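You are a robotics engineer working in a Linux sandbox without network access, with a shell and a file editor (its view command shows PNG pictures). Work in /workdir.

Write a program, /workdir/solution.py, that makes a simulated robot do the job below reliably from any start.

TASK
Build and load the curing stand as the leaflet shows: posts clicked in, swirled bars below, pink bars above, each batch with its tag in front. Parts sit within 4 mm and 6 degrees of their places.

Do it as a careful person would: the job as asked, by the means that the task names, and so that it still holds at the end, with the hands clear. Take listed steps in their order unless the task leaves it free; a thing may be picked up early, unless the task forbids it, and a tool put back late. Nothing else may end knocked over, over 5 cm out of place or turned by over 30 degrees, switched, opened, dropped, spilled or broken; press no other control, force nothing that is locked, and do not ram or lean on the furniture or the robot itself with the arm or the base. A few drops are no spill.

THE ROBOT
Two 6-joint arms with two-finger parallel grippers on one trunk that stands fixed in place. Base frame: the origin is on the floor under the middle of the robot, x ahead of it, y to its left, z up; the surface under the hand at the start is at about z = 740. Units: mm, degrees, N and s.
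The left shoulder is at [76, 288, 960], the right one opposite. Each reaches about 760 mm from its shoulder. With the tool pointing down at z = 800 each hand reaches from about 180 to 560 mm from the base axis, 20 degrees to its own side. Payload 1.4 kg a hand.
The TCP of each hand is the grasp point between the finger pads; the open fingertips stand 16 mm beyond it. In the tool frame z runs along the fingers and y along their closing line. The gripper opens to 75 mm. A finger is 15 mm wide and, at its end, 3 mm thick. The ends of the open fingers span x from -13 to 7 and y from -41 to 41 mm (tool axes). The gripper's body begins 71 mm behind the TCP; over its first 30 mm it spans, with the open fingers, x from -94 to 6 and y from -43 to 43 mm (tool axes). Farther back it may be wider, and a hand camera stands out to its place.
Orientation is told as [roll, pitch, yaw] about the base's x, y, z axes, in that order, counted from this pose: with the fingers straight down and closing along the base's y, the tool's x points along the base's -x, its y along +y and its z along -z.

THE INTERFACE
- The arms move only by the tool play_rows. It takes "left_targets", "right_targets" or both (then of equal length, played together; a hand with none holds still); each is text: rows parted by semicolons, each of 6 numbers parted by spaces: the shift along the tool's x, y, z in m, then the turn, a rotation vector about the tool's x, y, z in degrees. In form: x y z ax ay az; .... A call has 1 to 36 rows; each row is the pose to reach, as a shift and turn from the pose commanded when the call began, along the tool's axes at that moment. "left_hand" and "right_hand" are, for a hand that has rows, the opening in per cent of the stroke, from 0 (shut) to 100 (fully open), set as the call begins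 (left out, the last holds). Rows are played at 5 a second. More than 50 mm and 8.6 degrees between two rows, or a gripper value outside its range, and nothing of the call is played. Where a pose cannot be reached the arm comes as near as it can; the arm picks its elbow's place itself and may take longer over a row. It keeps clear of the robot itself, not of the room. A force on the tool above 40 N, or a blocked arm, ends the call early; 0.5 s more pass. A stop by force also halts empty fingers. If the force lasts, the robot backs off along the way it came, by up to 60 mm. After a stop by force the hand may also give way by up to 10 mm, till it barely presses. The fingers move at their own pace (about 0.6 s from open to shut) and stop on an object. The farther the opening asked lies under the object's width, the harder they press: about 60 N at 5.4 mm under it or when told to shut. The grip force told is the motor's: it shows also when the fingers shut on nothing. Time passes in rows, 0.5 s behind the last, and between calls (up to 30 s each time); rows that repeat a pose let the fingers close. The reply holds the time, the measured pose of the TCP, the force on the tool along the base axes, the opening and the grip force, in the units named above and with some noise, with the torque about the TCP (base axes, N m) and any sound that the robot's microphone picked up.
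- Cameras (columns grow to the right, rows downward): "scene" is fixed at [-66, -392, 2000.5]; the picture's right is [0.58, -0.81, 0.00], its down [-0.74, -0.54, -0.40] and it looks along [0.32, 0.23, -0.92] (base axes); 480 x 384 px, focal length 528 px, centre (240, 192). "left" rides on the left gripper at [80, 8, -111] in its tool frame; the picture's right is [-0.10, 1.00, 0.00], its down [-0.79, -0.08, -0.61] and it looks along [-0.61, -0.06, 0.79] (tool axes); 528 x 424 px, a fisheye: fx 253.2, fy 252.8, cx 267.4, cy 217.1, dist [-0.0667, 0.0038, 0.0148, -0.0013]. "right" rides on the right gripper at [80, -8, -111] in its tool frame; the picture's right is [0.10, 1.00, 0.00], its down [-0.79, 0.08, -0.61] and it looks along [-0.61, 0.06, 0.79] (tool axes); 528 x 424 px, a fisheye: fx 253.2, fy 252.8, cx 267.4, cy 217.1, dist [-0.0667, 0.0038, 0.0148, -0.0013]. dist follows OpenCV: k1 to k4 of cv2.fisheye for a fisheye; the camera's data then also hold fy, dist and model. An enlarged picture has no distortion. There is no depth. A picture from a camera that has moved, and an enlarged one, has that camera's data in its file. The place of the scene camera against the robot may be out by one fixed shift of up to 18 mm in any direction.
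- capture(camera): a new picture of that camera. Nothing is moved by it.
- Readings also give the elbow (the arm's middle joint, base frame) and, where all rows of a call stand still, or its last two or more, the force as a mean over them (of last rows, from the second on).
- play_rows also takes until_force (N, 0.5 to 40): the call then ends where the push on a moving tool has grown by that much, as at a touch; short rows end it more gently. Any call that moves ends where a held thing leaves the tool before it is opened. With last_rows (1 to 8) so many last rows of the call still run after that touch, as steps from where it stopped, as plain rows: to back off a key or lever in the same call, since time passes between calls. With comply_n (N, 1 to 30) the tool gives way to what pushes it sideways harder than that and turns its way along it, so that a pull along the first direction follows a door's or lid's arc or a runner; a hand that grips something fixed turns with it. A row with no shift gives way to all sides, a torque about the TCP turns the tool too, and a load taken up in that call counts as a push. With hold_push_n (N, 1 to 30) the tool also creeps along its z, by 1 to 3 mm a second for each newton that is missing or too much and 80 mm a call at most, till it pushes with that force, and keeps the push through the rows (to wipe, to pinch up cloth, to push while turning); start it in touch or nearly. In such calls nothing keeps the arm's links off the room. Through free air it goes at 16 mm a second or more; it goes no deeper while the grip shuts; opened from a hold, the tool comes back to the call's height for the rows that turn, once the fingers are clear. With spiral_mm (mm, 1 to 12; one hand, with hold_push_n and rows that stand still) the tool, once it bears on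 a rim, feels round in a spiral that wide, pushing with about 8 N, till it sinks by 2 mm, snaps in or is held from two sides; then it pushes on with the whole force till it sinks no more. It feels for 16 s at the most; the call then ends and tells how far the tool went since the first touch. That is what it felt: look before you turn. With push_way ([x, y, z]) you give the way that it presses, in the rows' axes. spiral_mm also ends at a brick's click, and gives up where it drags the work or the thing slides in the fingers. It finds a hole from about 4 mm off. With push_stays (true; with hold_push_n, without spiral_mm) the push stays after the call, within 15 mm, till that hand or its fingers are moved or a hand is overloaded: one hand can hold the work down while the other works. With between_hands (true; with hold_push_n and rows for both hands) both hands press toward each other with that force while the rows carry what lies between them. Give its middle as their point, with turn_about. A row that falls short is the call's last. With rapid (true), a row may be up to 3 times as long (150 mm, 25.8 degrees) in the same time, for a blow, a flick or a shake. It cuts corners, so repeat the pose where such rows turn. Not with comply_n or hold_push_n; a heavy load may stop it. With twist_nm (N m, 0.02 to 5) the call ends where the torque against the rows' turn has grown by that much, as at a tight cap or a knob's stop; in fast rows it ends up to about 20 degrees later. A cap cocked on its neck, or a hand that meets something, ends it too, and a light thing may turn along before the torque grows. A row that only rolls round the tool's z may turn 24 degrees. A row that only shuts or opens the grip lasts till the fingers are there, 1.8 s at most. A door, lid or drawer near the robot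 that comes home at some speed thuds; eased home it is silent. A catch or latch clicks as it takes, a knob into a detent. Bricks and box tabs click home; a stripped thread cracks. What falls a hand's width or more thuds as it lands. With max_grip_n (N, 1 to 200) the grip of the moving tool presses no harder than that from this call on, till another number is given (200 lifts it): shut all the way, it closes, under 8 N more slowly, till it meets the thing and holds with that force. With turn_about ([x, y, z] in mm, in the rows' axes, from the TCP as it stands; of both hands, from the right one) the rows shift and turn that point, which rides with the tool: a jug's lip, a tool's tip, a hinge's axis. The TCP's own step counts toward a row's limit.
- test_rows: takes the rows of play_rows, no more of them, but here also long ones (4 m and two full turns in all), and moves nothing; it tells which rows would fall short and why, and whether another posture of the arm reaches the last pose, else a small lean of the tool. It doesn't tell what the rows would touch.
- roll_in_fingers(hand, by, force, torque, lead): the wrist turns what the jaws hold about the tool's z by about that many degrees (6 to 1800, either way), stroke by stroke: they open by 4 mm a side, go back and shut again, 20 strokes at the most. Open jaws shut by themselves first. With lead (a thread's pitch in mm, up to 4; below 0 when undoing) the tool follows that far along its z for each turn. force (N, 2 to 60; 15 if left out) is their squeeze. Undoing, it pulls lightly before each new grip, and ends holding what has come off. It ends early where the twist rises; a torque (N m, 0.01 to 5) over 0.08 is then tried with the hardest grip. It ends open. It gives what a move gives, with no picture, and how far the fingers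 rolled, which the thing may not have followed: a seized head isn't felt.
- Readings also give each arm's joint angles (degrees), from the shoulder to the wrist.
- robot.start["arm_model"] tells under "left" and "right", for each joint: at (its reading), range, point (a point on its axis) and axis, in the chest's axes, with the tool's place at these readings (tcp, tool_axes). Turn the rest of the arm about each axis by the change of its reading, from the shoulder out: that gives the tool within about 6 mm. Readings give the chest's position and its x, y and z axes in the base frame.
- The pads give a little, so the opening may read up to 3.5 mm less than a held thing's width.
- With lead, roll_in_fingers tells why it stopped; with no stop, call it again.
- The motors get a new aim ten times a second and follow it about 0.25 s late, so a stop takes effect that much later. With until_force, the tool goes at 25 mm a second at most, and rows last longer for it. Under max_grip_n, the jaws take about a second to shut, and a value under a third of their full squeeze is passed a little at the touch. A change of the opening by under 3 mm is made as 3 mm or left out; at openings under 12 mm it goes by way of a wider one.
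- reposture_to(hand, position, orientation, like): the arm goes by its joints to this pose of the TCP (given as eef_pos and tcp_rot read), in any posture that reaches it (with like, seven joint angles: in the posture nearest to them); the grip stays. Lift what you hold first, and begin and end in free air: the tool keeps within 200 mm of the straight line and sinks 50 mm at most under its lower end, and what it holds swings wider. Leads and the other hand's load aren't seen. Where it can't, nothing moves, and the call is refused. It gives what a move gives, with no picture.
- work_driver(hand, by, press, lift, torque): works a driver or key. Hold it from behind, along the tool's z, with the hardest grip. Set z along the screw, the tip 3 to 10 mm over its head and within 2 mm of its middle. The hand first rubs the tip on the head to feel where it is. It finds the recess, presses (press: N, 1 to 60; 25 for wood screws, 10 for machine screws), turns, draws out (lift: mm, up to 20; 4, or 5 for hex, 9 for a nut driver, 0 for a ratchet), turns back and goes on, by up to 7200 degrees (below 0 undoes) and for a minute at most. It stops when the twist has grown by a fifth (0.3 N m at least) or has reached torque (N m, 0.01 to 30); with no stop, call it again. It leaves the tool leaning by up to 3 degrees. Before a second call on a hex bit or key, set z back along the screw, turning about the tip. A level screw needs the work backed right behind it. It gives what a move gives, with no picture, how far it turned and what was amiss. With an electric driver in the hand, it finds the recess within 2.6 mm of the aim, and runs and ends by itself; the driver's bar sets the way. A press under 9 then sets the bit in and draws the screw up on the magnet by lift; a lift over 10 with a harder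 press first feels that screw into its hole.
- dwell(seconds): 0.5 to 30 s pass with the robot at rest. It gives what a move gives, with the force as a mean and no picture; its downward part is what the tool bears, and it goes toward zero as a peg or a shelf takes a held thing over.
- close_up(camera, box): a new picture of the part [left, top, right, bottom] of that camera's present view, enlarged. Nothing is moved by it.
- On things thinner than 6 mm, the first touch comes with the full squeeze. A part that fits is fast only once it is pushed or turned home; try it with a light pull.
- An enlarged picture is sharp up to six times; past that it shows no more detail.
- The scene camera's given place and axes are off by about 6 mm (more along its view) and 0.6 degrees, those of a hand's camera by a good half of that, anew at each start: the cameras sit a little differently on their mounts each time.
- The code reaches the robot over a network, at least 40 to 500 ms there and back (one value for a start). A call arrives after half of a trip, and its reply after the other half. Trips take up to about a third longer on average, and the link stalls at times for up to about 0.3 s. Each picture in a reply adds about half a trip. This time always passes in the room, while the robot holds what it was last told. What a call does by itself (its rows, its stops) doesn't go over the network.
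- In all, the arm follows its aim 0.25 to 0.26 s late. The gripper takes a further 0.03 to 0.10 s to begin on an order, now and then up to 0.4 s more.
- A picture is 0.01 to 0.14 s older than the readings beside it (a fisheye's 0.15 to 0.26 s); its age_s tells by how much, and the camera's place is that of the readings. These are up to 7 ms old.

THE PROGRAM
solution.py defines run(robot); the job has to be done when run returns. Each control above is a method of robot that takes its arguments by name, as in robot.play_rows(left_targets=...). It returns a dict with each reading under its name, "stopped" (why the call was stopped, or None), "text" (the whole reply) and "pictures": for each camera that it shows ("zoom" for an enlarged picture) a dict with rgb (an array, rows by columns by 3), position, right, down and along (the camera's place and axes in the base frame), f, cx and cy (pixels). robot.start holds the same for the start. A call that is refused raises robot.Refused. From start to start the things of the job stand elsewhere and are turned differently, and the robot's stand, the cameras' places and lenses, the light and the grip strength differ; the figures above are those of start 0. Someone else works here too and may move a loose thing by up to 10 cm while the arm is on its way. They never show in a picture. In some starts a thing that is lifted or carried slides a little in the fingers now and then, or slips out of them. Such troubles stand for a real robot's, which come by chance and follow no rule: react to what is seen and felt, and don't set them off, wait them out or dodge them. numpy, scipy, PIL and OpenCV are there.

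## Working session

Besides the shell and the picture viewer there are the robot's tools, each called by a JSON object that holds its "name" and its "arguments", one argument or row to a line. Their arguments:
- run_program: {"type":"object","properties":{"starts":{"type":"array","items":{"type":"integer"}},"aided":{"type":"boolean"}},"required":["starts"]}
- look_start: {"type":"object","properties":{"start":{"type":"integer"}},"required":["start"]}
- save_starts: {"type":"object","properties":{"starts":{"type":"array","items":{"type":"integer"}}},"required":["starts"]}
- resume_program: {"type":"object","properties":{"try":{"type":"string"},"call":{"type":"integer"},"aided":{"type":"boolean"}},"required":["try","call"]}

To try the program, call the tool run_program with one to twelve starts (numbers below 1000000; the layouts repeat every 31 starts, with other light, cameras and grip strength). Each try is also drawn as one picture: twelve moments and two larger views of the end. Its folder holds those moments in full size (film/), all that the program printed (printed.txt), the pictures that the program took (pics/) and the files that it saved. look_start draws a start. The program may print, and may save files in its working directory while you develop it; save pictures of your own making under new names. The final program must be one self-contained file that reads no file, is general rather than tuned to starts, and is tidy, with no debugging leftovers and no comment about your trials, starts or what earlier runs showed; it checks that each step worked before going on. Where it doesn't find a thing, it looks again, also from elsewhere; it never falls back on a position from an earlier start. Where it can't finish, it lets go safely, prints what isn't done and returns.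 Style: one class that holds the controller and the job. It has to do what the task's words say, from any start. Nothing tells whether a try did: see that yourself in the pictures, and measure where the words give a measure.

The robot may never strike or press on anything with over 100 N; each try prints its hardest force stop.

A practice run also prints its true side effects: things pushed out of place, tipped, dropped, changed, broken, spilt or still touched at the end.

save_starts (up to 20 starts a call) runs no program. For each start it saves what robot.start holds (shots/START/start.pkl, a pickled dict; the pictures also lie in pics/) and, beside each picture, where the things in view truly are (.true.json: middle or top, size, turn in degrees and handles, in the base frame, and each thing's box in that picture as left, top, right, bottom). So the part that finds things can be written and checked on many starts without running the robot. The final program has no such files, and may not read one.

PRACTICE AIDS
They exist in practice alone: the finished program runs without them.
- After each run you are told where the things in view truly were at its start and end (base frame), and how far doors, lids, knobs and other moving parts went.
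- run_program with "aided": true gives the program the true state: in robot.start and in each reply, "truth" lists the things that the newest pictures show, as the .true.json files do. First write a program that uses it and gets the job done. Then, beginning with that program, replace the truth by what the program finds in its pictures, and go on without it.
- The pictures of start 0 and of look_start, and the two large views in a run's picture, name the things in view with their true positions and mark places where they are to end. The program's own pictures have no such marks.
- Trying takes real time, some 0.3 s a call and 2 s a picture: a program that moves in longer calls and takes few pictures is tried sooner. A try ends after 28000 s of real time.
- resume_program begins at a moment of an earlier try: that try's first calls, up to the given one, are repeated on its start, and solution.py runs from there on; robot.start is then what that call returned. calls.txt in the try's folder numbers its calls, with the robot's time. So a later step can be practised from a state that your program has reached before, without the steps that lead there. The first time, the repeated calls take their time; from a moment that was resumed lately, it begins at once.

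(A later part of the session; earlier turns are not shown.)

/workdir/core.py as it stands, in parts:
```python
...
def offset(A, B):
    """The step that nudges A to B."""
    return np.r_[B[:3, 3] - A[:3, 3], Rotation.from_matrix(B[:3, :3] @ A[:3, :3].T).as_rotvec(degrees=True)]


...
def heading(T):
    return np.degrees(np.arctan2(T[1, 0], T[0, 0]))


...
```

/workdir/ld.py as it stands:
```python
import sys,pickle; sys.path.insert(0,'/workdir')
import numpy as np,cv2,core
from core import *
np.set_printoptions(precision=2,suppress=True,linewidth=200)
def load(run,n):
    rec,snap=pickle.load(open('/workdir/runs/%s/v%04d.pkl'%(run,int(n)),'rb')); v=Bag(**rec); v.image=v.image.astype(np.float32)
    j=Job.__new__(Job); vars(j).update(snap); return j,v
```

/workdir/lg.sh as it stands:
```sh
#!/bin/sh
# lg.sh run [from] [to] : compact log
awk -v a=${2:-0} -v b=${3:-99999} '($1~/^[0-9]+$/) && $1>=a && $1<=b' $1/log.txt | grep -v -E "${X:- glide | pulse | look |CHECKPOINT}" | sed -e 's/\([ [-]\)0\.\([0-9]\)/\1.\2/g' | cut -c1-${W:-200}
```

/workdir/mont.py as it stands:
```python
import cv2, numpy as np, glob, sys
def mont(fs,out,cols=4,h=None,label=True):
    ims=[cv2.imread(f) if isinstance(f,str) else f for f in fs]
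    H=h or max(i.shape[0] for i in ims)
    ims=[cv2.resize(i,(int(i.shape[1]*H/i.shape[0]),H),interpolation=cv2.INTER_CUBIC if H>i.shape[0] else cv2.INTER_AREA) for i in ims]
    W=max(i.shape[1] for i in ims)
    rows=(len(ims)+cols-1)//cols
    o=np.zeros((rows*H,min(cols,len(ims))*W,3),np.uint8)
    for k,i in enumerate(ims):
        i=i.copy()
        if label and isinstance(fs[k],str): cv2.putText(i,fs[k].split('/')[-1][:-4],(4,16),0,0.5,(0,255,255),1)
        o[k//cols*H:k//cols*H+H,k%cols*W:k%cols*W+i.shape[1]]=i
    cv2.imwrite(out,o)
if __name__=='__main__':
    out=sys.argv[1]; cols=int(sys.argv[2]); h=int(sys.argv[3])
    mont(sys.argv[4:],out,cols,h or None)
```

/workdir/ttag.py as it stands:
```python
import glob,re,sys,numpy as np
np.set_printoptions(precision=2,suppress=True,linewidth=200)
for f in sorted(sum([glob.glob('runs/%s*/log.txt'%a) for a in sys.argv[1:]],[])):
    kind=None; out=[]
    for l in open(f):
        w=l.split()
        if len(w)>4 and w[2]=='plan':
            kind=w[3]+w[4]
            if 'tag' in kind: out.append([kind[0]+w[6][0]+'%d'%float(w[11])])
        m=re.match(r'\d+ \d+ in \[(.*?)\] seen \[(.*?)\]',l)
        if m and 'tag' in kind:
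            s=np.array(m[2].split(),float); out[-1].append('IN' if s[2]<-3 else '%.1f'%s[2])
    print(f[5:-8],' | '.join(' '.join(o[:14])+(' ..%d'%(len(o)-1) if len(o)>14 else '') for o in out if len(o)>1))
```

{"name": "run_program", "arguments": {
  "starts": [139,134,136,142,155,156,157,158,159,160,161,162]
}}

```text
start 139: the program ran to its end; ended at 1275 s after 758 calls; force stops 0; side effects: none; picture: runs/051_start139/film.png
truly, at the start (base frame, mm): bottom slatted shelf middle [465.0, -70.0, 748.0], turned -90.0 degrees; green-ended shelf middle [290.0, -80.0, 748.0], turned -87.0 degrees; swirled soap bar middle [250.0, 159.0, 770.0], turned -80.0 degrees; swirled soap bar middle [324.0, 173.0, 770.0], turned -91.0 degrees; swirled soap bar middle [384.0, 195.0, 770.0], turned -71.0 degrees; swirled soap bar middle [449.0, 178.0, 770.0], turned -90.0 degrees; swirled soap bar middle [496.0, 163.0, 770.0], turned -87.0 degrees; swirled soap bar middle [582.0, 179.0, 770.0], turned -99.0 degrees; batch tag middle [598.0, 71.0, 764.0], turned -95.0 degrees; rose clay soap bar middle [245.0, -365.0, 770.0], turned -76.0 degrees; rose clay soap bar middle [317.0, -366.0, 770.0], turned -93.0 degrees; rose clay soap bar middle [389.0, -329.0, 770.0], turned -91.0 degrees; rose clay soap bar middle [437.0, -311.0, 770.0], turned -89.0 degrees; rose clay soap bar middle [506.0, -364.0, 770.0], turned -102.0 degrees; rose clay soap bar middle [598.0, -344.0, 770.0], turned -87.0 degrees; batch tag middle [576.0, -198.0, 764.0], turned -95.0 degrees
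truly, at the end (base frame, mm): bottom slatted shelf middle [464.0, -70.0, 748.0], turned -90.0 degrees; green-ended shelf middle [465.0, -69.0, 851.0], turned -90.0 degrees; swirled soap bar middle [472.0, -191.0, 778.0], turned 180.0 degrees; swirled soap bar middle [473.0, -143.0, 778.0], turned 180.0 degrees; swirled soap bar middle [474.0, -93.0, 778.0], turned -179.0 degrees; swirled soap bar middle [472.0, -47.0, 778.0], turned 0.0 degrees; swirled soap bar middle [473.0, 2.0, 778.0], turned -1.0 degrees; swirled soap bar middle [473.0, 50.0, 778.0], turned -1.0 degrees; batch tag middle [408.0, -69.0, 763.0], turned -90.0 degrees; rose clay soap bar middle [207.0, -369.0, 754.0], turned -77.0 degrees; rose clay soap bar middle [317.0, -366.0, 770.0], turned -93.0 degrees; rose clay soap bar middle [389.0, -329.0, 770.0], turned -91.0 degrees; rose clay soap bar middle [437.0, -311.0, 770.0], turned -89.0 degrees; rose clay soap bar middle [506.0, -364.0, 770.0], turned -102.0 degrees; rose clay soap bar middle [598.0, -344.0, 770.0], turned -87.0 degrees; batch tag middle [308.0, 166.0, 758.0], turned -87.0 degrees
Stopped because a pink bar was not found. Not in place: pink bar (6), rose tag (1).

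start 134: the program ran to its end; ended at 1290 s after 739 calls; force stops 0; side effects: none; picture: runs/051_start134/film.png
truly, at the start (base frame, mm): bottom slatted shelf middle [409.0, -64.0, 748.0], turned -91.0 degrees; green-ended shelf middle [257.0, -63.0, 748.0], turned -90.0 degrees; swirled soap bar middle [215.0, 218.0, 770.0], turned -94.0 degrees; swirled soap bar middle [272.0, 199.0, 770.0], turned -86.0 degrees; swirled soap bar middle [322.0, 215.0, 770.0], turned -94.0 degrees; swirled soap bar middle [398.0, 168.0, 770.0], turned -97.0 degrees; swirled soap bar middle [454.0, 184.0, 770.0], turned -86.0 degrees; swirled soap bar middle [522.0, 218.0, 770.0], turned -103.0 degrees; batch tag middle [527.0, 63.0, 764.0], turned -87.0 degrees; rose clay soap bar middle [204.0, -304.0, 770.0], turned -80.0 degrees; rose clay soap bar middle [282.0, -354.0, 770.0], turned -93.0 degrees; rose clay soap bar middle [335.0, -329.0, 770.0], turned -93.0 degrees; rose clay soap bar middle [399.0, -309.0, 770.0], turned -98.0 degrees; rose clay soap bar middle [462.0, -358.0, 770.0], turned -93.0 degrees; rose clay soap bar middle [568.0, -310.0, 770.0], turned -91.0 degrees; batch tag middle [541.0, -207.0, 764.0], turned -87.0 degrees
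truly, at the end (base frame, mm): bottom slatted shelf middle [409.0, -64.0, 748.0], turned -91.0 degrees; green-ended shelf middle [409.0, -63.0, 851.0], turned -90.0 degrees; swirled soap bar middle [415.0, -135.0, 778.0], turned 180.0 degrees; swirled soap bar middle [416.0, -185.0, 778.0], turned 179.0 degrees; swirled soap bar middle [417.0, -88.0, 778.0], turned -1.0 degrees; swirled soap bar middle [418.0, -40.0, 778.0], turned 179.0 degrees; swirled soap bar middle [418.0, 7.0, 778.0], turned -1.0 degrees; swirled soap bar middle [419.0, 55.0, 778.0], turned 179.0 degrees; batch tag middle [353.0, -63.0, 763.0], turned -91.0 degrees; rose clay soap bar middle [417.0, -182.0, 880.0], turned 180.0 degrees; rose clay soap bar middle [418.0, 58.0, 880.0], turned 0.0 degrees; rose clay soap bar middle [417.0, 9.0, 880.0], turned 180.0 degrees; rose clay soap bar middle [416.0, -39.0, 880.0], turned -1.0 degrees; rose clay soap bar middle [416.0, -87.0, 880.0], turned 180.0 degrees; rose clay soap bar middle [416.0, -135.0, 880.0], turned 0.0 degrees; batch tag middle [352.0, -62.0, 865.0], turned -91.0 degrees
The stand is built and loaded.

start 136: the program ran to its end; ended at 1251 s after 754 calls; force stops 0; side effects: none; picture: runs/051_start136/film.png
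truly, at the start (base frame, mm): bottom slatted shelf middle [415.0, -70.0, 748.0], turned -90.0 degrees; green-ended shelf middle [231.0, -86.0, 748.0], turned -89.0 degrees; swirled soap bar middle [197.0, 203.0, 770.0], turned -102.0 degrees; swirled soap bar middle [260.0, 157.0, 770.0], turned -96.0 degrees; swirled soap bar middle [314.0, 165.0, 770.0], turned -83.0 degrees; swirled soap bar middle [401.0, 187.0, 770.0], turned -84.0 degrees; swirled soap bar middle [461.0, 170.0, 770.0], turned -91.0 degrees; swirled soap bar middle [523.0, 159.0, 770.0], turned -93.0 degrees; batch tag middle [517.0, 49.0, 764.0], turned -87.0 degrees; rose clay soap bar middle [216.0, -347.0, 770.0], turned -78.0 degrees; rose clay soap bar middle [280.0, -337.0, 770.0], turned -91.0 degrees; rose clay soap bar middle [336.0, -303.0, 770.0], turned -87.0 degrees; rose clay soap bar middle [397.0, -306.0, 770.0], turned -96.0 degrees; rose clay soap bar middle [453.0, -355.0, 770.0], turned -87.0 degrees; rose clay soap bar middle [542.0, -352.0, 770.0], turned -64.0 degrees; batch tag middle [531.0, -221.0, 764.0], turned -87.0 degrees
truly, at the end (base frame, mm): bottom slatted shelf middle [415.0, -70.0, 748.0], turned -90.0 degrees; green-ended shelf middle [416.0, -71.0, 851.0], turned -90.0 degrees; swirled soap bar middle [422.0, 50.0, 778.0], turned 0.0 degrees; swirled soap bar middle [425.0, -190.0, 778.0], turned -180.0 degrees; swirled soap bar middle [423.0, -142.0, 778.0], turned -180.0 degrees; swirled soap bar middle [425.0, -94.0, 778.0], turned 0.0 degrees; swirled soap bar middle [422.0, -46.0, 778.0], turned 0.0 degrees; swirled soap bar middle [423.0, 1.0, 778.0], turned 0.0 degrees; batch tag middle [358.0, -70.0, 763.0], turned -90.0 degrees; rose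 clay soap bar middle [424.0, 51.0, 880.0], turned 1.0 degrees; rose clay soap bar middle [424.0, 2.0, 880.0], turned 1.0 degrees; rose clay soap bar middle [425.0, -46.0, 880.0], turned 1.0 degrees; rose clay soap bar middle [424.0, -93.0, 880.0], turned 1.0 degrees; rose clay soap bar middle [425.0, -142.0, 880.0], turned 1.0 degrees; rose clay soap bar middle [427.0, -190.0, 880.0], turned 1.0 degrees; batch tag middle [359.0, -70.0, 865.0], turned -90.0 degrees
The stand is built and loaded.

start 142: the program ran to its end; ended at 1297 s after 669 calls; force stops 0; side effects: none; picture: runs/051_start142/film.png
truly, at the start (base frame, mm): bottom slatted shelf middle [417.0, -61.0, 748.0], turned -89.0 degrees; green-ended shelf middle [251.0, -86.0, 748.0], turned -91.0 degrees; swirled soap bar middle [197.0, 154.0, 770.0], turned -92.0 degrees; swirled soap bar middle [264.0, 172.0, 770.0], turned -70.0 degrees; swirled soap bar middle [329.0, 197.0, 770.0], turned -88.0 degrees; swirled soap bar middle [402.0, 201.0, 770.0], turned -95.0 degrees; swirled soap bar middle [458.0, 196.0, 770.0], turned -94.0 degrees; swirled soap bar middle [518.0, 173.0, 770.0], turned -87.0 degrees; batch tag middle [526.0, 55.0, 764.0], turned -90.0 degrees; rose clay soap bar middle [204.0, -344.0, 770.0], turned -98.0 degrees; rose clay soap bar middle [258.0, -338.0, 770.0], turned -95.0 degrees; rose clay soap bar middle [327.0, -364.0, 770.0], turned -82.0 degrees; rose clay soap bar middle [394.0, -304.0, 770.0], turned -76.0 degrees; rose clay soap bar middle [456.0, -327.0, 770.0], turned -87.0 degrees; rose clay soap bar middle [526.0, -338.0, 770.0], turned -110.0 degrees; batch tag middle [527.0, -215.0, 764.0], turned -90.0 degrees
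truly, at the end (base frame, mm): bottom slatted shelf middle [418.0, -61.0, 748.0], turned -88.0 degrees; green-ended shelf middle [418.0, -61.0, 851.0], turned -88.0 degrees; swirled soap bar middle [422.0, 59.0, 778.0], turned 1.0 degrees; swirled soap bar middle [428.0, -182.0, 778.0], turned -178.0 degrees; swirled soap bar middle [427.0, -132.0, 778.0], turned -178.0 degrees; swirled soap bar middle [427.0, -87.0, 778.0], turned 2.0 degrees; swirled soap bar middle [425.0, -39.0, 778.0], turned 1.0 degrees; swirled soap bar middle [424.0, 11.0, 778.0], turned 2.0 degrees; batch tag middle [362.0, -62.0, 763.0], turned -89.0 degrees; rose clay soap bar middle [429.0, -180.0, 880.0], turned -178.0 degrees; rose clay soap bar middle [422.0, 60.0, 880.0], turned 2.0 degrees; rose clay soap bar middle [424.0, 13.0, 880.0], turned 2.0 degrees; rose clay soap bar middle [425.0, -36.0, 880.0], turned 2.0 degrees; rose clay soap bar middle [425.0, -85.0, 880.0], turned -178.0 degrees; rose clay soap bar middle [428.0, -132.0, 880.0], turned 2.0 degrees; batch tag middle [361.0, -62.0, 865.0], turned -88.0 degrees
The stand is built and loaded.

start 155: the program ran to its end; ended at 1234 s after 689 calls; force stops 0; side effects: none; picture: runs/051_start155/film.png
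truly, at the start (base frame, mm): bottom slatted shelf middle [408.0, -118.0, 748.0], turned -92.0 degrees; green-ended shelf middle [243.0, -127.0, 748.0], turned -93.0 degrees; swirled soap bar middle [209.0, 144.0, 770.0], turned -111.0 degrees; swirled soap bar middle [273.0, 133.0, 770.0], turned -90.0 degrees; swirled soap bar middle [337.0, 144.0, 770.0], turned -81.0 degrees; swirled soap bar middle [403.0, 133.0, 770.0], turned -92.0 degrees; swirled soap bar middle [458.0, 150.0, 770.0], turned -94.0 degrees; swirled soap bar middle [528.0, 144.0, 770.0], turned -86.0 degrees; batch tag middle [538.0, 32.0, 764.0], turned -94.0 degrees; rose clay soap bar middle [210.0, -376.0, 770.0], turned -106.0 degrees; rose clay soap bar middle [267.0, -377.0, 770.0], turned -90.0 degrees; rose clay soap bar middle [330.0, -396.0, 770.0], turned -94.0 degrees; rose clay soap bar middle [389.0, -393.0, 770.0], turned -95.0 degrees; rose clay soap bar middle [450.0, -371.0, 770.0], turned -70.0 degrees; rose clay soap bar middle [523.0, -404.0, 770.0], turned -102.0 degrees; batch tag middle [520.0, -238.0, 764.0], turned -94.0 degrees
truly, at the end (base frame, mm): bottom slatted shelf middle [408.0, -118.0, 748.0], turned -92.0 degrees; green-ended shelf middle [408.0, -119.0, 851.0], turned -92.0 degrees; swirled soap bar middle [415.0, -94.0, 778.0], turned -2.0 degrees; swirled soap bar middle [413.0, -238.0, 778.0], turned 178.0 degrees; swirled soap bar middle [413.0, -191.0, 778.0], turned 178.0 degrees; swirled soap bar middle [415.0, -142.0, 778.0], turned 178.0 degrees; swirled soap bar middle [420.0, -47.0, 778.0], turned -2.0 degrees; swirled soap bar middle [418.0, 2.0, 778.0], turned -2.0 degrees; batch tag middle [351.0, -116.0, 763.0], turned -92.0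 degrees; rose clay soap bar middle [419.0, -46.0, 880.0], turned -2.0 degrees; rose clay soap bar middle [421.0, 2.0, 880.0], turned -2.0 degrees; rose clay soap bar middle [418.0, -95.0, 880.0], turned -2.0 degrees; rose clay soap bar middle [415.0, -143.0, 880.0], turned 178.0 degrees; rose clay soap bar middle [413.0, -191.0, 880.0], turned -2.0 degrees; rose clay soap bar middle [413.0, -238.0, 880.0], turned 178.0 degrees; batch tag middle [352.0, -117.0, 865.0], turned -92.0 degrees
The stand is built and loaded.

start 156: the program ran to its end; ended at 1264 s after 723 calls; force stops 0; side effects: none; picture: runs/051_start156/film.png
truly, at the start (base frame, mm): bottom slatted shelf middle [462.0, 35.0, 748.0], turned -91.0 degrees; green-ended shelf middle [297.0, 43.0, 748.0], turned -89.0 degrees; swirled soap bar middle [253.0, 281.0, 770.0], turned -87.0 degrees; swirled soap bar middle [304.0, 302.0, 770.0], turned -84.0 degrees; swirled soap bar middle [357.0, 305.0, 770.0], turned -94.0 degrees; swirled soap bar middle [441.0, 302.0, 770.0], turned -87.0 degrees; swirled soap bar middle [513.0, 286.0, 770.0], turned -93.0 degrees; swirled soap bar middle [575.0, 265.0, 770.0], turned -69.0 degrees; batch tag middle [580.0, 168.0, 764.0], turned -89.0 degrees; rose clay soap bar middle [254.0, -215.0, 770.0], turned -79.0 degrees; rose clay soap bar middle [320.0, -257.0, 770.0], turned -110.0 degrees; rose clay soap bar middle [379.0, -214.0, 770.0], turned -92.0 degrees; rose clay soap bar middle [435.0, -237.0, 770.0], turned -80.0 degrees; rose clay soap bar middle [511.0, -218.0, 770.0], turned -85.0 degrees; rose clay soap bar middle [585.0, -241.0, 770.0], turned -98.0 degrees; batch tag middle [585.0, -102.0, 764.0], turned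 -89.0 degrees
truly, at the end (base frame, mm): bottom slatted shelf middle [462.0, 34.0, 748.0], turned -91.0 degrees; green-ended shelf middle [462.0, 34.0, 851.0], turned -90.0 degrees; swirled soap bar middle [469.0, -84.0, 778.0], turned -1.0 degrees; swirled soap bar middle [468.0, -38.0, 778.0], turned -1.0 degrees; swirled soap bar middle [470.0, 9.0, 778.0], turned -1.0 degrees; swirled soap bar middle [469.0, 57.0, 778.0], turned -1.0 degrees; swirled soap bar middle [471.0, 105.0, 778.0], turned -1.0 degrees; swirled soap bar middle [474.0, 153.0, 778.0], turned -1.0 degrees; batch tag middle [405.0, 35.0, 763.0], turned -91.0 degrees; rose clay soap bar middle [471.0, 154.0, 880.0], turned 0.0 degrees; rose clay soap bar middle [471.0, 106.0, 880.0], turned 0.0 degrees; rose clay soap bar middle [470.0, 58.0, 880.0], turned 180.0 degrees; rose clay soap bar middle [470.0, 11.0, 880.0], turned 180.0 degrees; rose clay soap bar middle [469.0, -39.0, 880.0], turned 180.0 degrees; rose clay soap bar middle [469.0, -85.0, 880.0], turned -180.0 degrees; batch tag middle [404.0, 33.0, 865.0], turned -91.0 degrees
The stand is built and loaded.

start 157: the program ran to its end; ended at 1544 s after 772 calls; force stops 0; side effects: none; picture: runs/051_start157/film.png
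truly, at the start (base frame, mm): bottom slatted shelf middle [415.0, -20.0, 748.0], turned -90.0 degrees; green-ended shelf middle [267.0, -7.0, 748.0], turned -90.0 degrees; swirled soap bar middle [199.0, 224.0, 770.0], turned -78.0 degrees; swirled soap bar middle [279.0, 245.0, 770.0], turned -85.0 degrees; swirled soap bar middle [339.0, 235.0, 770.0], turned -92.0 degrees; swirled soap bar middle [395.0, 262.0, 770.0], turned -81.0 degrees; swirled soap bar middle [450.0, 240.0, 770.0], turned -95.0 degrees; swirled soap bar middle [562.0, 241.0, 770.0], turned -77.0 degrees; batch tag middle [525.0, 100.0, 764.0], turned -87.0 degrees; rose clay soap bar middle [200.0, -275.0, 770.0], turned -95.0 degrees; rose clay soap bar middle [278.0, -255.0, 770.0], turned -85.0 degrees; rose clay soap bar middle [338.0, -300.0, 770.0], turned -92.0 degrees; rose clay soap bar middle [397.0, -304.0, 770.0], turned -86.0 degrees; rose clay soap bar middle [450.0, -297.0, 770.0], turned -87.0 degrees; rose clay soap bar middle [519.0, -273.0, 770.0], turned -93.0 degrees; batch tag middle [537.0, -170.0, 764.0], turned -87.0 degrees
truly, at the end (base frame, mm): bottom slatted shelf middle [415.0, -20.0, 748.0], turned -90.0 degrees; green-ended shelf middle [415.0, -20.0, 851.0], turned -90.0 degrees; swirled soap bar middle [424.0, 100.0, 778.0], turned 180.0 degrees; swirled soap bar middle [424.0, -140.0, 778.0], turned -180.0 degrees; swirled soap bar middle [422.0, -92.0, 778.0], turned 1.0 degrees; swirled soap bar middle [424.0, -44.0, 778.0], turned 0.0 degrees; swirled soap bar middle [424.0, 3.0, 778.0], turned 180.0 degrees; swirled soap bar middle [423.0, 51.0, 778.0], turned 0.0 degrees; batch tag middle [358.0, -21.0, 763.0], turned -90.0 degrees; rose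 clay soap bar middle [423.0, -140.0, 880.0], turned -180.0 degrees; rose clay soap bar middle [423.0, 100.0, 880.0], turned 1.0 degrees; rose clay soap bar middle [423.0, 52.0, 880.0], turned -180.0 degrees; rose clay soap bar middle [422.0, 4.0, 880.0], turned -180.0 degrees; rose clay soap bar middle [422.0, -44.0, 880.0], turned -179.0 degrees; rose clay soap bar middle [423.0, -91.0, 880.0], turned 1.0 degrees; batch tag middle [357.0, -20.0, 865.0], turned -90.0 degrees
The stand is built and loaded.

start 158: the program ran to its end; ended at 1652 s after 1002 calls; force stops 0; side effects: none; picture: runs/051_start158/film.png
truly, at the start (base frame, mm): bottom slatted shelf middle [472.0, -29.0, 748.0], turned -88.0 degrees; green-ended shelf middle [302.0, -31.0, 748.0], turned -93.0 degrees; swirled soap bar middle [266.0, 224.0, 770.0], turned -100.0 degrees; swirled soap bar middle [328.0, 269.0, 770.0], turned -96.0 degrees; swirled soap bar middle [382.0, 224.0, 770.0], turned -97.0 degrees; swirled soap bar middle [439.0, 209.0, 770.0], turned -95.0 degrees; swirled soap bar middle [510.0, 244.0, 770.0], turned -95.0 degrees; swirled soap bar middle [581.0, 239.0, 770.0], turned -73.0 degrees; batch tag middle [601.0, 110.0, 764.0], turned -90.0 degrees; rose clay soap bar middle [263.0, -299.0, 770.0], turned -95.0 degrees; rose clay soap bar middle [329.0, -301.0, 770.0], turned -87.0 degrees; rose clay soap bar middle [384.0, -318.0, 770.0], turned -91.0 degrees; rose clay soap bar middle [430.0, -266.0, 770.0], turned -89.0 degrees; rose clay soap bar middle [481.0, -302.0, 770.0], turned -94.0 degrees; rose clay soap bar middle [553.0, -279.0, 770.0], turned -106.0 degrees; batch tag middle [603.0, -160.0, 764.0], turned -90.0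 degrees
truly, at the end (base frame, mm): bottom slatted shelf middle [472.0, -29.0, 748.0], turned -88.0 degrees; green-ended shelf middle [473.0, -28.0, 851.0], turned -88.0 degrees; swirled soap bar middle [485.0, -149.0, 778.0], turned -177.0 degrees; swirled soap bar middle [484.0, -54.0, 778.0], turned -178.0 degrees; swirled soap bar middle [481.0, -102.0, 778.0], turned -178.0 degrees; swirled soap bar middle [480.0, -4.0, 778.0], turned -178.0 degrees; swirled soap bar middle [477.0, 44.0, 778.0], turned -179.0 degrees; swirled soap bar middle [478.0, 92.0, 778.0], turned 1.0 degrees; batch tag middle [416.0, -31.0, 763.0], turned -88.0 degrees; rose clay soap bar middle [480.0, 93.0, 880.0], turned 3.0 degrees; rose clay soap bar middle [481.0, 45.0, 880.0], turned 2.0 degrees; rose clay soap bar middle [483.0, -3.0, 880.0], turned -178.0 degrees; rose clay soap bar middle [485.0, -52.0, 880.0], turned -176.0 degrees; rose clay soap bar middle [483.0, -99.0, 880.0], turned 2.0 degrees; rose clay soap bar middle [486.0, -147.0, 880.0], turned -178.0 degrees; batch tag middle [415.0, -30.0, 865.0], turned -88.0 degrees
The stand is built and loaded.

start 159: the program ran to its end; ended at 1462 s after 672 calls; force stops 0; side effects: none; picture: runs/051_start159/film.png
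truly, at the start (base frame, mm): bottom slatted shelf middle [417.0, 76.0, 748.0], turned -94.0 degrees; green-ended shelf middle [245.0, 84.0, 748.0], turned -89.0 degrees; swirled soap bar middle [201.0, 346.0, 770.0], turned -86.0 degrees; swirled soap bar middle [253.0, 367.0, 770.0], turned -88.0 degrees; swirled soap bar middle [340.0, 316.0, 770.0], turned -94.0 degrees; swirled soap bar middle [392.0, 358.0, 770.0], turned -83.0 degrees; swirled soap bar middle [459.0, 361.0, 770.0], turned -98.0 degrees; swirled soap bar middle [519.0, 352.0, 770.0], turned -85.0 degrees; batch tag middle [544.0, 212.0, 764.0], turned -93.0 degrees; rose clay soap bar middle [213.0, -150.0, 770.0], turned -86.0 degrees; rose clay soap bar middle [273.0, -226.0, 770.0], turned -84.0 degrees; rose clay soap bar middle [325.0, -175.0, 770.0], turned -90.0 degrees; rose clay soap bar middle [389.0, -185.0, 770.0], turned -70.0 degrees; rose clay soap bar middle [455.0, -212.0, 770.0], turned -101.0 degrees; rose clay soap bar middle [545.0, -199.0, 770.0], turned -103.0 degrees; batch tag middle [532.0, -57.0, 764.0], turned -93.0 degrees
truly, at the end (base frame, mm): bottom slatted shelf middle [417.0, 75.0, 748.0], turned -94.0 degrees; green-ended shelf middle [417.0, 74.0, 851.0], turned -94.0 degrees; swirled soap bar middle [436.0, 193.0, 778.0], turned 176.0 degrees; swirled soap bar middle [417.0, -46.0, 778.0], turned -5.0 degrees; swirled soap bar middle [420.0, 3.0, 778.0], turned -4.0 degrees; swirled soap bar middle [425.0, 50.0, 778.0], turned -5.0 degrees; swirled soap bar middle [427.0, 97.0, 778.0], turned 176.0 degrees; swirled soap bar middle [430.0, 146.0, 778.0], turned -4.0 degrees; batch tag middle [359.0, 80.0, 763.0], turned -94.0 degrees; rose clay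 soap bar middle [434.0, 193.0, 880.0], turned -4.0 degrees; rose clay soap bar middle [430.0, 146.0, 880.0], turned -4.0 degrees; rose clay soap bar middle [428.0, 99.0, 880.0], turned -4.0 degrees; rose clay soap bar middle [424.0, 51.0, 880.0], turned 176.0 degrees; rose clay soap bar middle [421.0, 3.0, 880.0], turned 176.0 degrees; rose clay soap bar middle [417.0, -45.0, 880.0], turned 176.0 degrees; batch tag middle [361.0, 78.0, 865.0], turned -94.0 degrees
The stand is built and loaded.

start 160: the program ran to its end; ended at 1247 s after 714 calls; force stops 0; side effects: none; picture: runs/051_start160/film.png
truly, at the start (base frame, mm): bottom slatted shelf middle [415.0, -75.0, 748.0], turned -88.0 degrees; green-ended shelf middle [241.0, -55.0, 748.0], turned -90.0 degrees; swirled soap bar middle [206.0, 214.0, 770.0], turned -107.0 degrees; swirled soap bar middle [270.0, 175.0, 770.0], turned -88.0 degrees; swirled soap bar middle [327.0, 211.0, 770.0], turned -77.0 degrees; swirled soap bar middle [390.0, 211.0, 770.0], turned -93.0 degrees; swirled soap bar middle [458.0, 203.0, 770.0], turned -84.0 degrees; swirled soap bar middle [540.0, 148.0, 770.0], turned -85.0 degrees; batch tag middle [531.0, 52.0, 764.0], turned -89.0 degrees; rose clay soap bar middle [206.0, -312.0, 770.0], turned -98.0 degrees; rose clay soap bar middle [257.0, -355.0, 770.0], turned -91.0 degrees; rose clay soap bar middle [323.0, -336.0, 770.0], turned -80.0 degrees; rose clay soap bar middle [404.0, -325.0, 770.0], turned -94.0 degrees; rose clay soap bar middle [461.0, -348.0, 770.0], turned -85.0 degrees; rose clay soap bar middle [594.0, -321.0, 770.0], turned -102.0 degrees; batch tag middle [534.0, -218.0, 764.0], turned -89.0 degrees
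truly, at the end (base frame, mm): bottom slatted shelf middle [415.0, -74.0, 748.0], turned -88.0 degrees; green-ended shelf middle [414.0, -74.0, 851.0], turned -88.0 degrees; swirled soap bar middle [426.0, -97.0, 778.0], turned 3.0 degrees; swirled soap bar middle [429.0, -195.0, 778.0], turned -177.0 degrees; swirled soap bar middle [425.0, -146.0, 778.0], turned -177.0 degrees; swirled soap bar middle [423.0, -51.0, 778.0], turned 2.0 degrees; swirled soap bar middle [422.0, -4.0, 778.0], turned 2.0 degrees; swirled soap bar middle [420.0, 46.0, 778.0], turned 2.0 degrees; batch tag middle [357.0, -76.0, 763.0], turned -88.0 degrees; rose clay soap bar middle [426.0, -193.0, 880.0], turned -177.0 degrees; rose clay soap bar middle [420.0, 48.0, 880.0], turned 2.0 degrees; rose clay soap bar middle [419.0, -1.0, 880.0], turned 3.0 degrees; rose clay soap bar middle [421.0, -50.0, 880.0], turned 3.0 degrees; rose clay soap bar middle [424.0, -99.0, 880.0], turned -177.0 degrees; rose clay soap bar middle [424.0, -147.0, 880.0], turned 3.0 degrees; batch tag middle [357.0, -76.0, 865.0], turned -88.0 degrees
The stand is built and loaded.

start 161: the program ran to its end; ended at 1492 s after 822 calls; force stops 0; side effects: none; picture: runs/051_start161/film.png
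truly, at the start (base frame, mm): bottom slatted shelf middle [444.0, 89.0, 748.0], turned -86.0 degrees; green-ended shelf middle [252.0, 69.0, 748.0], turned -95.0 degrees; swirled soap bar middle [214.0, 338.0, 770.0], turned -87.0 degrees; swirled soap bar middle [275.0, 323.0, 770.0], turned -74.0 degrees; swirled soap bar middle [334.0, 329.0, 770.0], turned -85.0 degrees; swirled soap bar middle [392.0, 320.0, 770.0], turned -89.0 degrees; swirled soap bar middle [456.0, 353.0, 770.0], turned -102.0 degrees; swirled soap bar middle [566.0, 311.0, 770.0], turned -98.0 degrees; batch tag middle [562.0, 180.0, 764.0], turned -89.0 degrees; rose clay soap bar middle [193.0, -220.0, 770.0], turned -76.0 degrees; rose clay soap bar middle [258.0, -175.0, 770.0], turned -93.0 degrees; rose clay soap bar middle [336.0, -174.0, 770.0], turned -85.0 degrees; rose clay soap bar middle [393.0, -205.0, 770.0], turned -91.0 degrees; rose clay soap bar middle [453.0, -186.0, 770.0], turned -107.0 degrees; rose clay soap bar middle [526.0, -187.0, 770.0], turned -87.0 degrees; batch tag middle [568.0, -90.0, 764.0], turned -89.0 degrees
truly, at the end (base frame, mm): bottom slatted shelf middle [443.0, 89.0, 748.0], turned -86.0 degrees; green-ended shelf middle [443.0, 89.0, 851.0], turned -86.0 degrees; swirled soap bar middle [459.0, -31.0, 778.0], turned -176.0 degrees; swirled soap bar middle [455.0, 17.0, 778.0], turned 4.0 degrees; swirled soap bar middle [451.0, 66.0, 778.0], turned 4.0 degrees; swirled soap bar middle [451.0, 113.0, 778.0], turned 4.0 degrees; swirled soap bar middle [446.0, 161.0, 778.0], turned -177.0 degrees; swirled soap bar middle [443.0, 209.0, 778.0], turned 4.0 degrees; batch tag middle [386.0, 84.0, 763.0], turned -86.0 degrees; rose clay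 soap bar middle [460.0, -31.0, 880.0], turned -176.0 degrees; rose clay soap bar middle [444.0, 209.0, 880.0], turned 4.0 degrees; rose clay soap bar middle [446.0, 161.0, 880.0], turned 4.0 degrees; rose clay soap bar middle [449.0, 113.0, 880.0], turned -176.0 degrees; rose clay soap bar middle [453.0, 67.0, 880.0], turned -176.0 degrees; rose clay soap bar middle [456.0, 18.0, 880.0], turned -176.0 degrees; batch tag middle [385.0, 84.0, 865.0], turned -86.0 degrees
The stand is built and loaded.

start 162: the program ran to its end; ended at 1331 s after 732 calls; force stops 0; side effects: none; picture: runs/051_start162/film.png
truly, at the start (base frame, mm): bottom slatted shelf middle [413.0, -81.0, 748.0], turned -94.0 degrees; green-ended shelf middle [240.0, -80.0, 748.0], turned -88.0 degrees; swirled soap bar middle [211.0, 163.0, 770.0], turned -90.0 degrees; swirled soap bar middle [262.0, 151.0, 770.0], turned -94.0 degrees; swirled soap bar middle [343.0, 186.0, 770.0], turned -91.0 degrees; swirled soap bar middle [391.0, 204.0, 770.0], turned -94.0 degrees; swirled soap bar middle [446.0, 172.0, 770.0], turned -79.0 degrees; swirled soap bar middle [526.0, 193.0, 770.0], turned -77.0 degrees; batch tag middle [547.0, 79.0, 764.0], turned -94.0 degrees; rose clay soap bar middle [209.0, -362.0, 770.0], turned -104.0 degrees; rose clay soap bar middle [267.0, -352.0, 770.0], turned -95.0 degrees; rose clay soap bar middle [314.0, -323.0, 770.0], turned -90.0 degrees; rose clay soap bar middle [370.0, -334.0, 770.0], turned -88.0 degrees; rose clay soap bar middle [447.0, -346.0, 770.0], turned -92.0 degrees; rose clay soap bar middle [519.0, -315.0, 770.0], turned -112.0 degrees; batch tag middle [529.0, -190.0, 764.0], turned -94.0 degrees
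truly, at the end (base frame, mm): bottom slatted shelf middle [413.0, -81.0, 748.0], turned -93.0 degrees; green-ended shelf middle [413.0, -81.0, 851.0], turned -94.0 degrees; swirled soap bar middle [425.0, -9.0, 778.0], turned -3.0 degrees; swirled soap bar middle [413.0, -202.0, 778.0], turned 177.0 degrees; swirled soap bar middle [417.0, -152.0, 778.0], turned 178.0 degrees; swirled soap bar middle [421.0, -104.0, 778.0], turned -3.0 degrees; swirled soap bar middle [423.0, -59.0, 778.0], turned -4.0 degrees; swirled soap bar middle [427.0, 39.0, 778.0], turned -3.0 degrees; batch tag middle [355.0, -77.0, 763.0], turned -93.0 degrees; rose clay soap bar middle [427.0, -8.0, 880.0], turned -3.0 degrees; rose clay soap bar middle [428.0, 38.0, 880.0], turned -3.0 degrees; rose clay soap bar middle [422.0, -56.0, 880.0], turned -3.0 degrees; rose clay soap bar middle [419.0, -105.0, 880.0], turned -3.0 degrees; rose clay soap bar middle [416.0, -153.0, 880.0], turned 177.0 degrees; rose clay soap bar middle [413.0, -201.0, 880.0], turned 177.0 degrees; batch tag middle [355.0, -78.0, 865.0], turned -94.0 degrees
The stand is built and loaded.
```

```bash
cd /workdir && cp -r parts parts_bak10; for r in runs/051_*; do echo "== $r"; grep -E "TROUBLE|GIVEUP|refound|refind|BLOCKED|SHORT|drawn|STOP [^N]" $r/log.txt | cut -c1-130 | head -12; done; python3 ttag.py 051
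```

```text
== runs/051_start134
== runs/051_start136
== runs/051_start139
650 1019 STOP stopped in row 5 (right hand): the arm was blocked; the commanded pose is now the measured one ['heard: snap'] 14.70
726 1164 STOP stopped in row 14 (right hand): the held thing left the tool; the commanded pose is now the measured one [] 0.00
726 1164 TROUBLE the pink bar slipped out
734 1190 refound pink bar 0.03 [2.78 -0.22 -120.9 -2.79 -10.7 1.52]
736 1201 refound pink bar 0.03 [3.0 0.96 -116.8 -2.07 -12.9 1.00]
738 1212 refound pink bar 0.04 [2.87 5.4 -122.3 5.3 -8.7 -0.37]
756 1264 GIVEUP a pink bar was not found
== runs/051_start142
== runs/051_start155
163 328 SHORT 2 ["n: row 1 (row 1: the arm can't take that pose from this posture; short by 0.0 mm and 3.0 degrees)"]
== runs/051_start156
== runs/051_start157
180 376 drawn 30 27.70
182 382 TROUBLE the fingers have no good hold of the swirled bar
189 406 refound swirled bar 0.93 [-9.7 -4.7 -0.65 0.49 -0.22 -0.20]
686 1367 drawn 30 27.70
688 1373 TROUBLE the fingers have no good hold of the pink bar
699 1403 refound pink bar 0.92 [-7.6 0.46 -0.33 0.33 -0.04 0.89]
== runs/051_start158
249 466 TROUBLE the rose tag is not where it was
== runs/051_start159
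== runs/051_start160
== runs/051_start161
379 690 STOP stopped in row 5 (right hand): the arm was blocked; the commanded pose is now the measured one ['heard: snap'] 14.60
678 1252 drawn 30 27.80
680 1258 TROUBLE the fingers have no good hold of the pink bar
693 1292 refound pink bar 0.95 [-8.6 -4.8 -1.71 -0.15 -0.16 0.83]
== runs/051_start162
051_start134 sl20 IN | rl20 IN
051_start136 sl20 IN | rl20 -2.6 3.0 IN
051_start139 sl32 1.7 1.7 1.8 1.8 1.8 1.9 2.0 2.2 2.2 2.3 2.3 2.3 2.3 ..29
051_start142 sl20 IN | rl20 IN
051_start155 sl25 -0.6 IN -1.4 IN -0.6 -0.4 -0.5 IN | rr15 IN
051_start156 sl20 IN | rr20 IN
051_start157 sl20 -0.8 -2.1 IN | rl20 IN
051_start158 sl20 IN | rr20 2.7 -1.5 -2.8 1.5 3.7 -1.7 -0.7 IN
051_start159 sl20 -0.8 IN | rr20 -1.0 -1.2 IN
051_start160 sl20 IN | rl20 IN
051_start161 sl20 IN | rr20 -0.9 IN
051_start162 sl20 IN | rl20 IN
```

```bash
cd /workdir && cat > calls.py <<'EOF'
import sys
for r in sys.argv[1:]:
    P=[(int(w[0]),w[3][0]+w[4][0]) for w in (l.split() for l in open(r+'/log.txt')) if len(w)>4 and w[2]=='plan']
    last=int([l for l in open(r+'/log.txt')][-1].split()[0])
    print(r[5:],' '.join('%s:%d'%(k,b-a) for (a,k),(b,_) in zip(P,P[1:]+[(last,0)]) if b-a>50))
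EOF
python3 calls.py runs/051_*; n=$(grep "plan swirl tag" runs/051_start139/log.txt | tail -1 | cut -d' ' -f1); X=" glide | pulse | look |CHECKPOINT| trim " sh lg.sh runs/051_start139 $n $((n+50)) | cut -c1-130
```

```text
051_start134 sb:59 st:54 p6:66
051_start136 rt:137
051_start139 st:260 p5:56
051_start142 p6:54
051_start155 st:123
051_start156 p6:60 rt:54
051_start157 st:70 pb:54
051_start158 p4:57 rt:307
051_start159 rt:68
051_start160 p6:55 rt:62
051_start161 p5:57 rt:103
051_start162 sb:56 p5:54 p4:64
214 413 follow swirl tag 19 [.49 -1.35 -.00 .02 .05 -.02] .24
214 413 follow swirl tag 19 [-13.3 4.1 .58 -.66 -6.8 3.1] .86
214 413 plan swirl tag 19 left turn 0 0 tilt 32.50 lean -6 at [.00 .00 13.0] open 60 spare 8 [3.3 3.9] J3 48.11
216 416 follow swirl tag 19 [.20 -.79 .26 -.10 1.30 .78] .85
218 418 follow swirl tag 19 [-.39 .26 .17 -.04 .79 .17] .80
218 418 poise [.55 .13 -2.30 -.48 -1.58 -.92]
219 421 at grasp [-.18 1.04 .10 -.30 -1.38 -.92]
220 424 closed 50.20 13.10
223 434 grip swirl tag [3.2 -.06 .78 2.83 -17.3 -1.19] .83
224 434 close [-.02 .07 .14 .04 -.07 -1.51] [-.05 .23 .12] .73
224 434 miss [-12.5 -4.7 -.72 -3.6 17.2 3.9]
226 439 grip swirl tag [.51 -.08 -1.68 -.33 -2.28 -.09] .88
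227 439 close [-.59 .07 1.67 .07 2.10 -.18] [.58 .06 -.02] .83
227 439 miss [3.7 -.20 -4.4 .33 .02 .59]
239 454 grip swirl tag [.46 -.05 -1.59 -.09 -1.97 -.11] .87
240 454 close [-.60 .09 1.77 .20 2.15 .14] [.03 -.03 .06] .86
240 454 miss [-1.39 -1.12 -.00 -.30 .10 -.12]
243 458 grip swirl tag [.57 -.07 -1.67 -.29 -2.59 -.09] .88
244 458 close [-.69 .07 1.77 .27 2.51 .10] [.17 .17 .03] .85
244 458 miss [.25 .40 -.26 .14 -.24 -.05]
246 461 grip swirl tag [.47 -.05 -1.67 -.18 -2.20 -.11] .88
247 461 close [-.56 .07 1.81 .29 2.08 .13] [.36 .35 -.33] .87
247 461 in [1.05 -.97 1.37 .03 .09 .02] seen [.67 -1.31 1.66 -.05 .07 .05] [-9.8 9.4 4.3]
249 464 grip swirl tag [.46 -.07 -1.72 -.25 -2.15 -.11] .89
250 464 close [-.57 .07 1.81 .30 2.12 .18] [.30 .45 -.33] .86
250 464 in [1.11 -1.05 1.49 .18 .16 .11] seen [.77 -1.49 1.74 .09 .10 .15] [-9.2 8.3 4.0]
252 467 grip swirl tag [-.16 -.01 -.12 .05 .72 -.10] .88
253 467 close [.14 -.02 .15 .05 -.59 .18] [.37 .35 -.24] .87
253 467 in [1.26 -1.36 1.49 .37 .29 .22] seen [.91 -1.69 1.79 .28 .35 .24] [-9.1 8.3 4.5]
255 470 grip swirl tag [-.15 .02 -.15 .03 .68 -.11] .88
256 470 close [.15 -.02 .17 -.04 -.65 .10] [.27 .15 .12] .87
256 470 miss [.42 .30 1.63 -.60 -.73 -.18]
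258 472 grip swirl tag [.07 .00 -.77 .40 -.38 -.16] .91
259 472 close [-.09 -.03 .73 -.36 .47 .24] [.26 .26 -.01] .87
259 472 miss [.24 .23 1.16 -.68 -.78 -.30]
261 475 grip swirl tag [.52 -.01 -1.73 -.24 -2.49 -.13] .88
262 475 close [-.58 .03 1.81 .18 2.19 .10] [-.17 .15 -.61] .87
262 475 in [.98 -1.44 1.18 .61 .27 .26] seen [1.15 -1.53 1.79 .42 .28 .31] [-9.9 9.7 4.8]
264 478 grip swirl tag [.47 -.02 -1.73 -.24 -2.22 -.13] .86
```

```bash
cd /workdir && grep " look " runs/051_start139/log.txt | awk '$1<216' | grep -E " r[01]" | cut -c1-120 | awk 'NR<5 || NR%8==0' | tail -12; python3 mont.py v/m.jpg 2 640 runs/051_start139/o0214.jpg runs/051_start139/o0218.jpg
```

```text
8 23 look left [517.4 49.2 911.7] jump [0.38 -0.17 -0.06 -0.03 -0.10 -0.02] b1.00 r0.80
12 32 look left [434.2 151.7 916.3] jump [-1.61 2.41 0.22 0.51 0.03 0.37] b0.99 g1.00 r1.00
14 36 look left [319.0 147.6 912.1] jump [-2.83 1.37 -0.94 -0.03 0.43 0.31] b1.00 g1.00 r0.84
17 52 look right [337.5 -203.1 989.1] jump [11.6 -5.1 1.42 -0.46 2.08 -2.26] b1.00 g1.00 r0.96
25 72 look right [300.7 -296.5 913.9] jump [-0.60 -0.17 -1.03 -0.31 0.01 -0.05] b1.00 g1.00 r0.86
103 220 look right [469.4 -110.6 810.4] jump [-0.45 1.08 1.70 0.66 0.47 0.30] b0.97 r0.92
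142 290 look left [471.4 -68.3 804.7] jump [-2.02 -1.35 -0.42 0.04 -0.03 -0.20] b0.98 r1.00
190 370 look left [598.0 158.1 830.6] jump [-0.13 0.29 -0.30 0.07 0.01 0.02] b0.92 g0.79 r1.00
```

View /workdir/v/m.jpg

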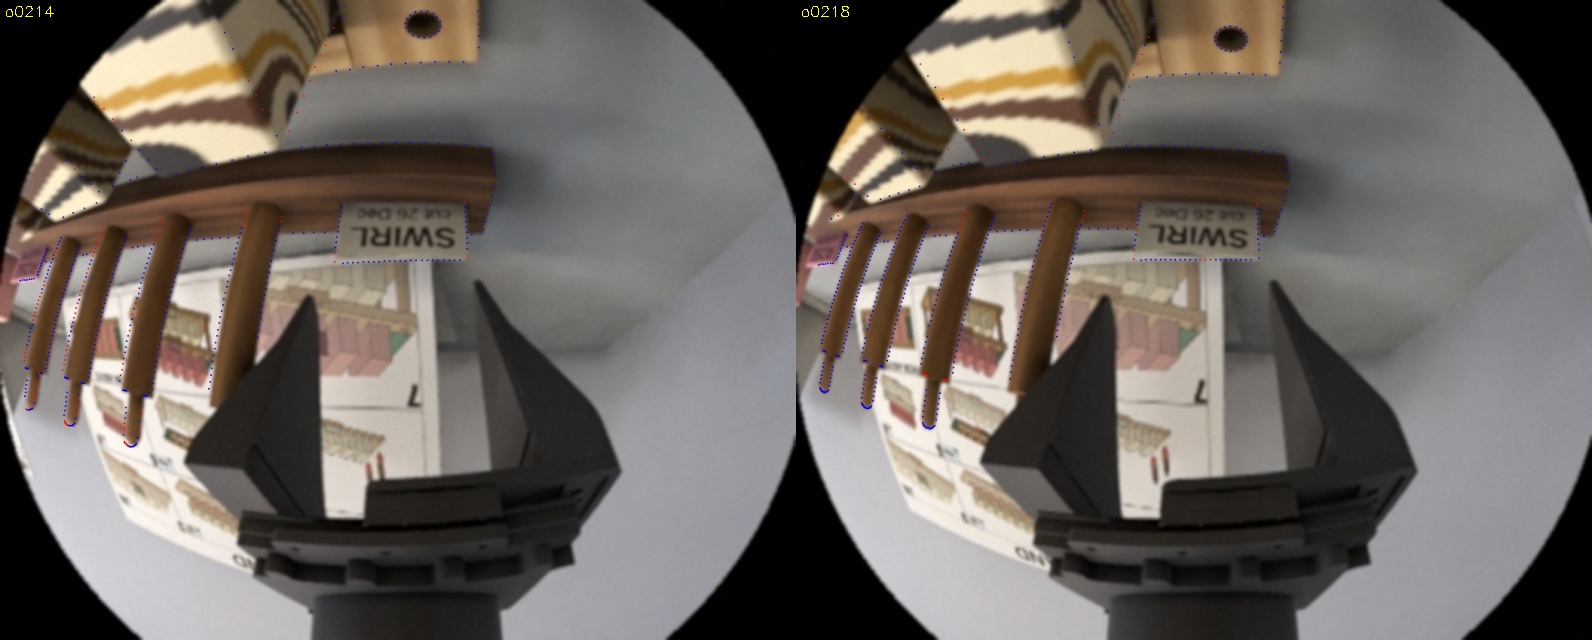

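```bash
cd /workdir && X=" glide | pulse |CHECKPOINT| trim " sh lg.sh runs/051_start139 205 214 | cut -c1-130; python3 - <<'EOF'
from ld import *
import glob
for f in sorted(glob.glob('runs/051_start139/v02[01]*.pkl')):
    j,v=load('051_start139',f[-8:-4]); p=j.parts[19]; print(f[-8:-4],offset(np.eye(4),p.seat),j.rack.T[:3,3],heading(j.rack.T))
EOF
```

```text
205 397 grip swirled bar [.04 -.04 -.04 -.09 .01 -.00] .96
205 397 seen [-.05 .15 1.12 .08 .16 -.32]
208 401 look left [477.3 27.2 838.1] jump [-.65 -1.01 -.43 .05 -.02 -.15] b0.96 r1.00
208 401 result swirled bar [-.57 .13 -.02 -.03 -.56 -.53] .94
208 401 plan swirl tag 19 left turn 0 0 tilt 30.00 lean -3 at [.00 .00 13.0] open 58 spare 2 [3.3 2.24] J3 33.52
210 406 look left [610.5 40.7 825.6] jump [.13 .06 .35 -.01 .07 -.06] 
212 408 look left [609.7 41.3 823.5] jump [.00 .00 .01 -.00 .00 -.00] 
212 408 follow swirl tag 19 [5.1 -3.4 .29 .34 2.37 -.11] .57
212 408 follow swirl tag 19 [11.9 -4.0 1.40 .54 5.9 1.83] .88
212 408 plan swirl tag 19 left turn 0 0 tilt 40.00 lean -6 at [.00 .00 13.0] open 60 spare .50 [3.4 1.02] J3 40.61
214 413 look left [609.0 41.6 808.1] jump [-3.6 -.57 .62 -.12 .08 -.22] b1.00 r1.00
214 413 follow swirl tag 19 [.49 -1.35 -.00 .02 .05 -.02] .24
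214 413 follow swirl tag 19 [-13.3 4.1 .58 -.66 -6.8 3.1] .86
214 413 plan swirl tag 19 left turn 0 0 tilt 32.50 lean -6 at [.00 .00 13.0] open 60 spare 8 [3.3 3.9] J3 48.11
0200 [  0. 135.  15.   0.   0.   0.] [591.41 -90.13 749.1 ] -7.572955767919515
0201 [  0. 135.  15.   0.   0.   0.] [591.41 -90.13 749.1 ] -7.573057898726575
0203 [  0. 135.  15.   0.   0.   0.] [591.41 -90.13 749.1 ] -7.573057898726575
0205 [  0. 135.  15.   0.   0.   0.] [591.41 -90.13 749.1 ] -7.573057898726575
0208 [  0. 135.  15.   0.   0.   0.] [591.45 -90.13 749.1 ] -7.576310423064173
0210 [  0. 135.  15.   0.   0.   0.] [591.45 -90.13 749.1 ] -7.576310423064173
0212 [ 12.31 132.57  16.41  -0.24   5.89   1.83] [591.45 -90.13 749.1 ] -7.576310423064173
0214 [ -1.43 134.87  16.98  -0.25  -0.99   4.94] [591.9  -90.67 749.09] -7.634780747919211
0216 [ -1.12 134.11  17.24  -0.46   0.3    5.73] [592.13 -91.06 749.09] -7.674653766822447
0218 [ -1.54 134.31  17.41  -0.57   1.08   5.9 ] [592.21 -91.14 749.09] -7.684400698216631
```

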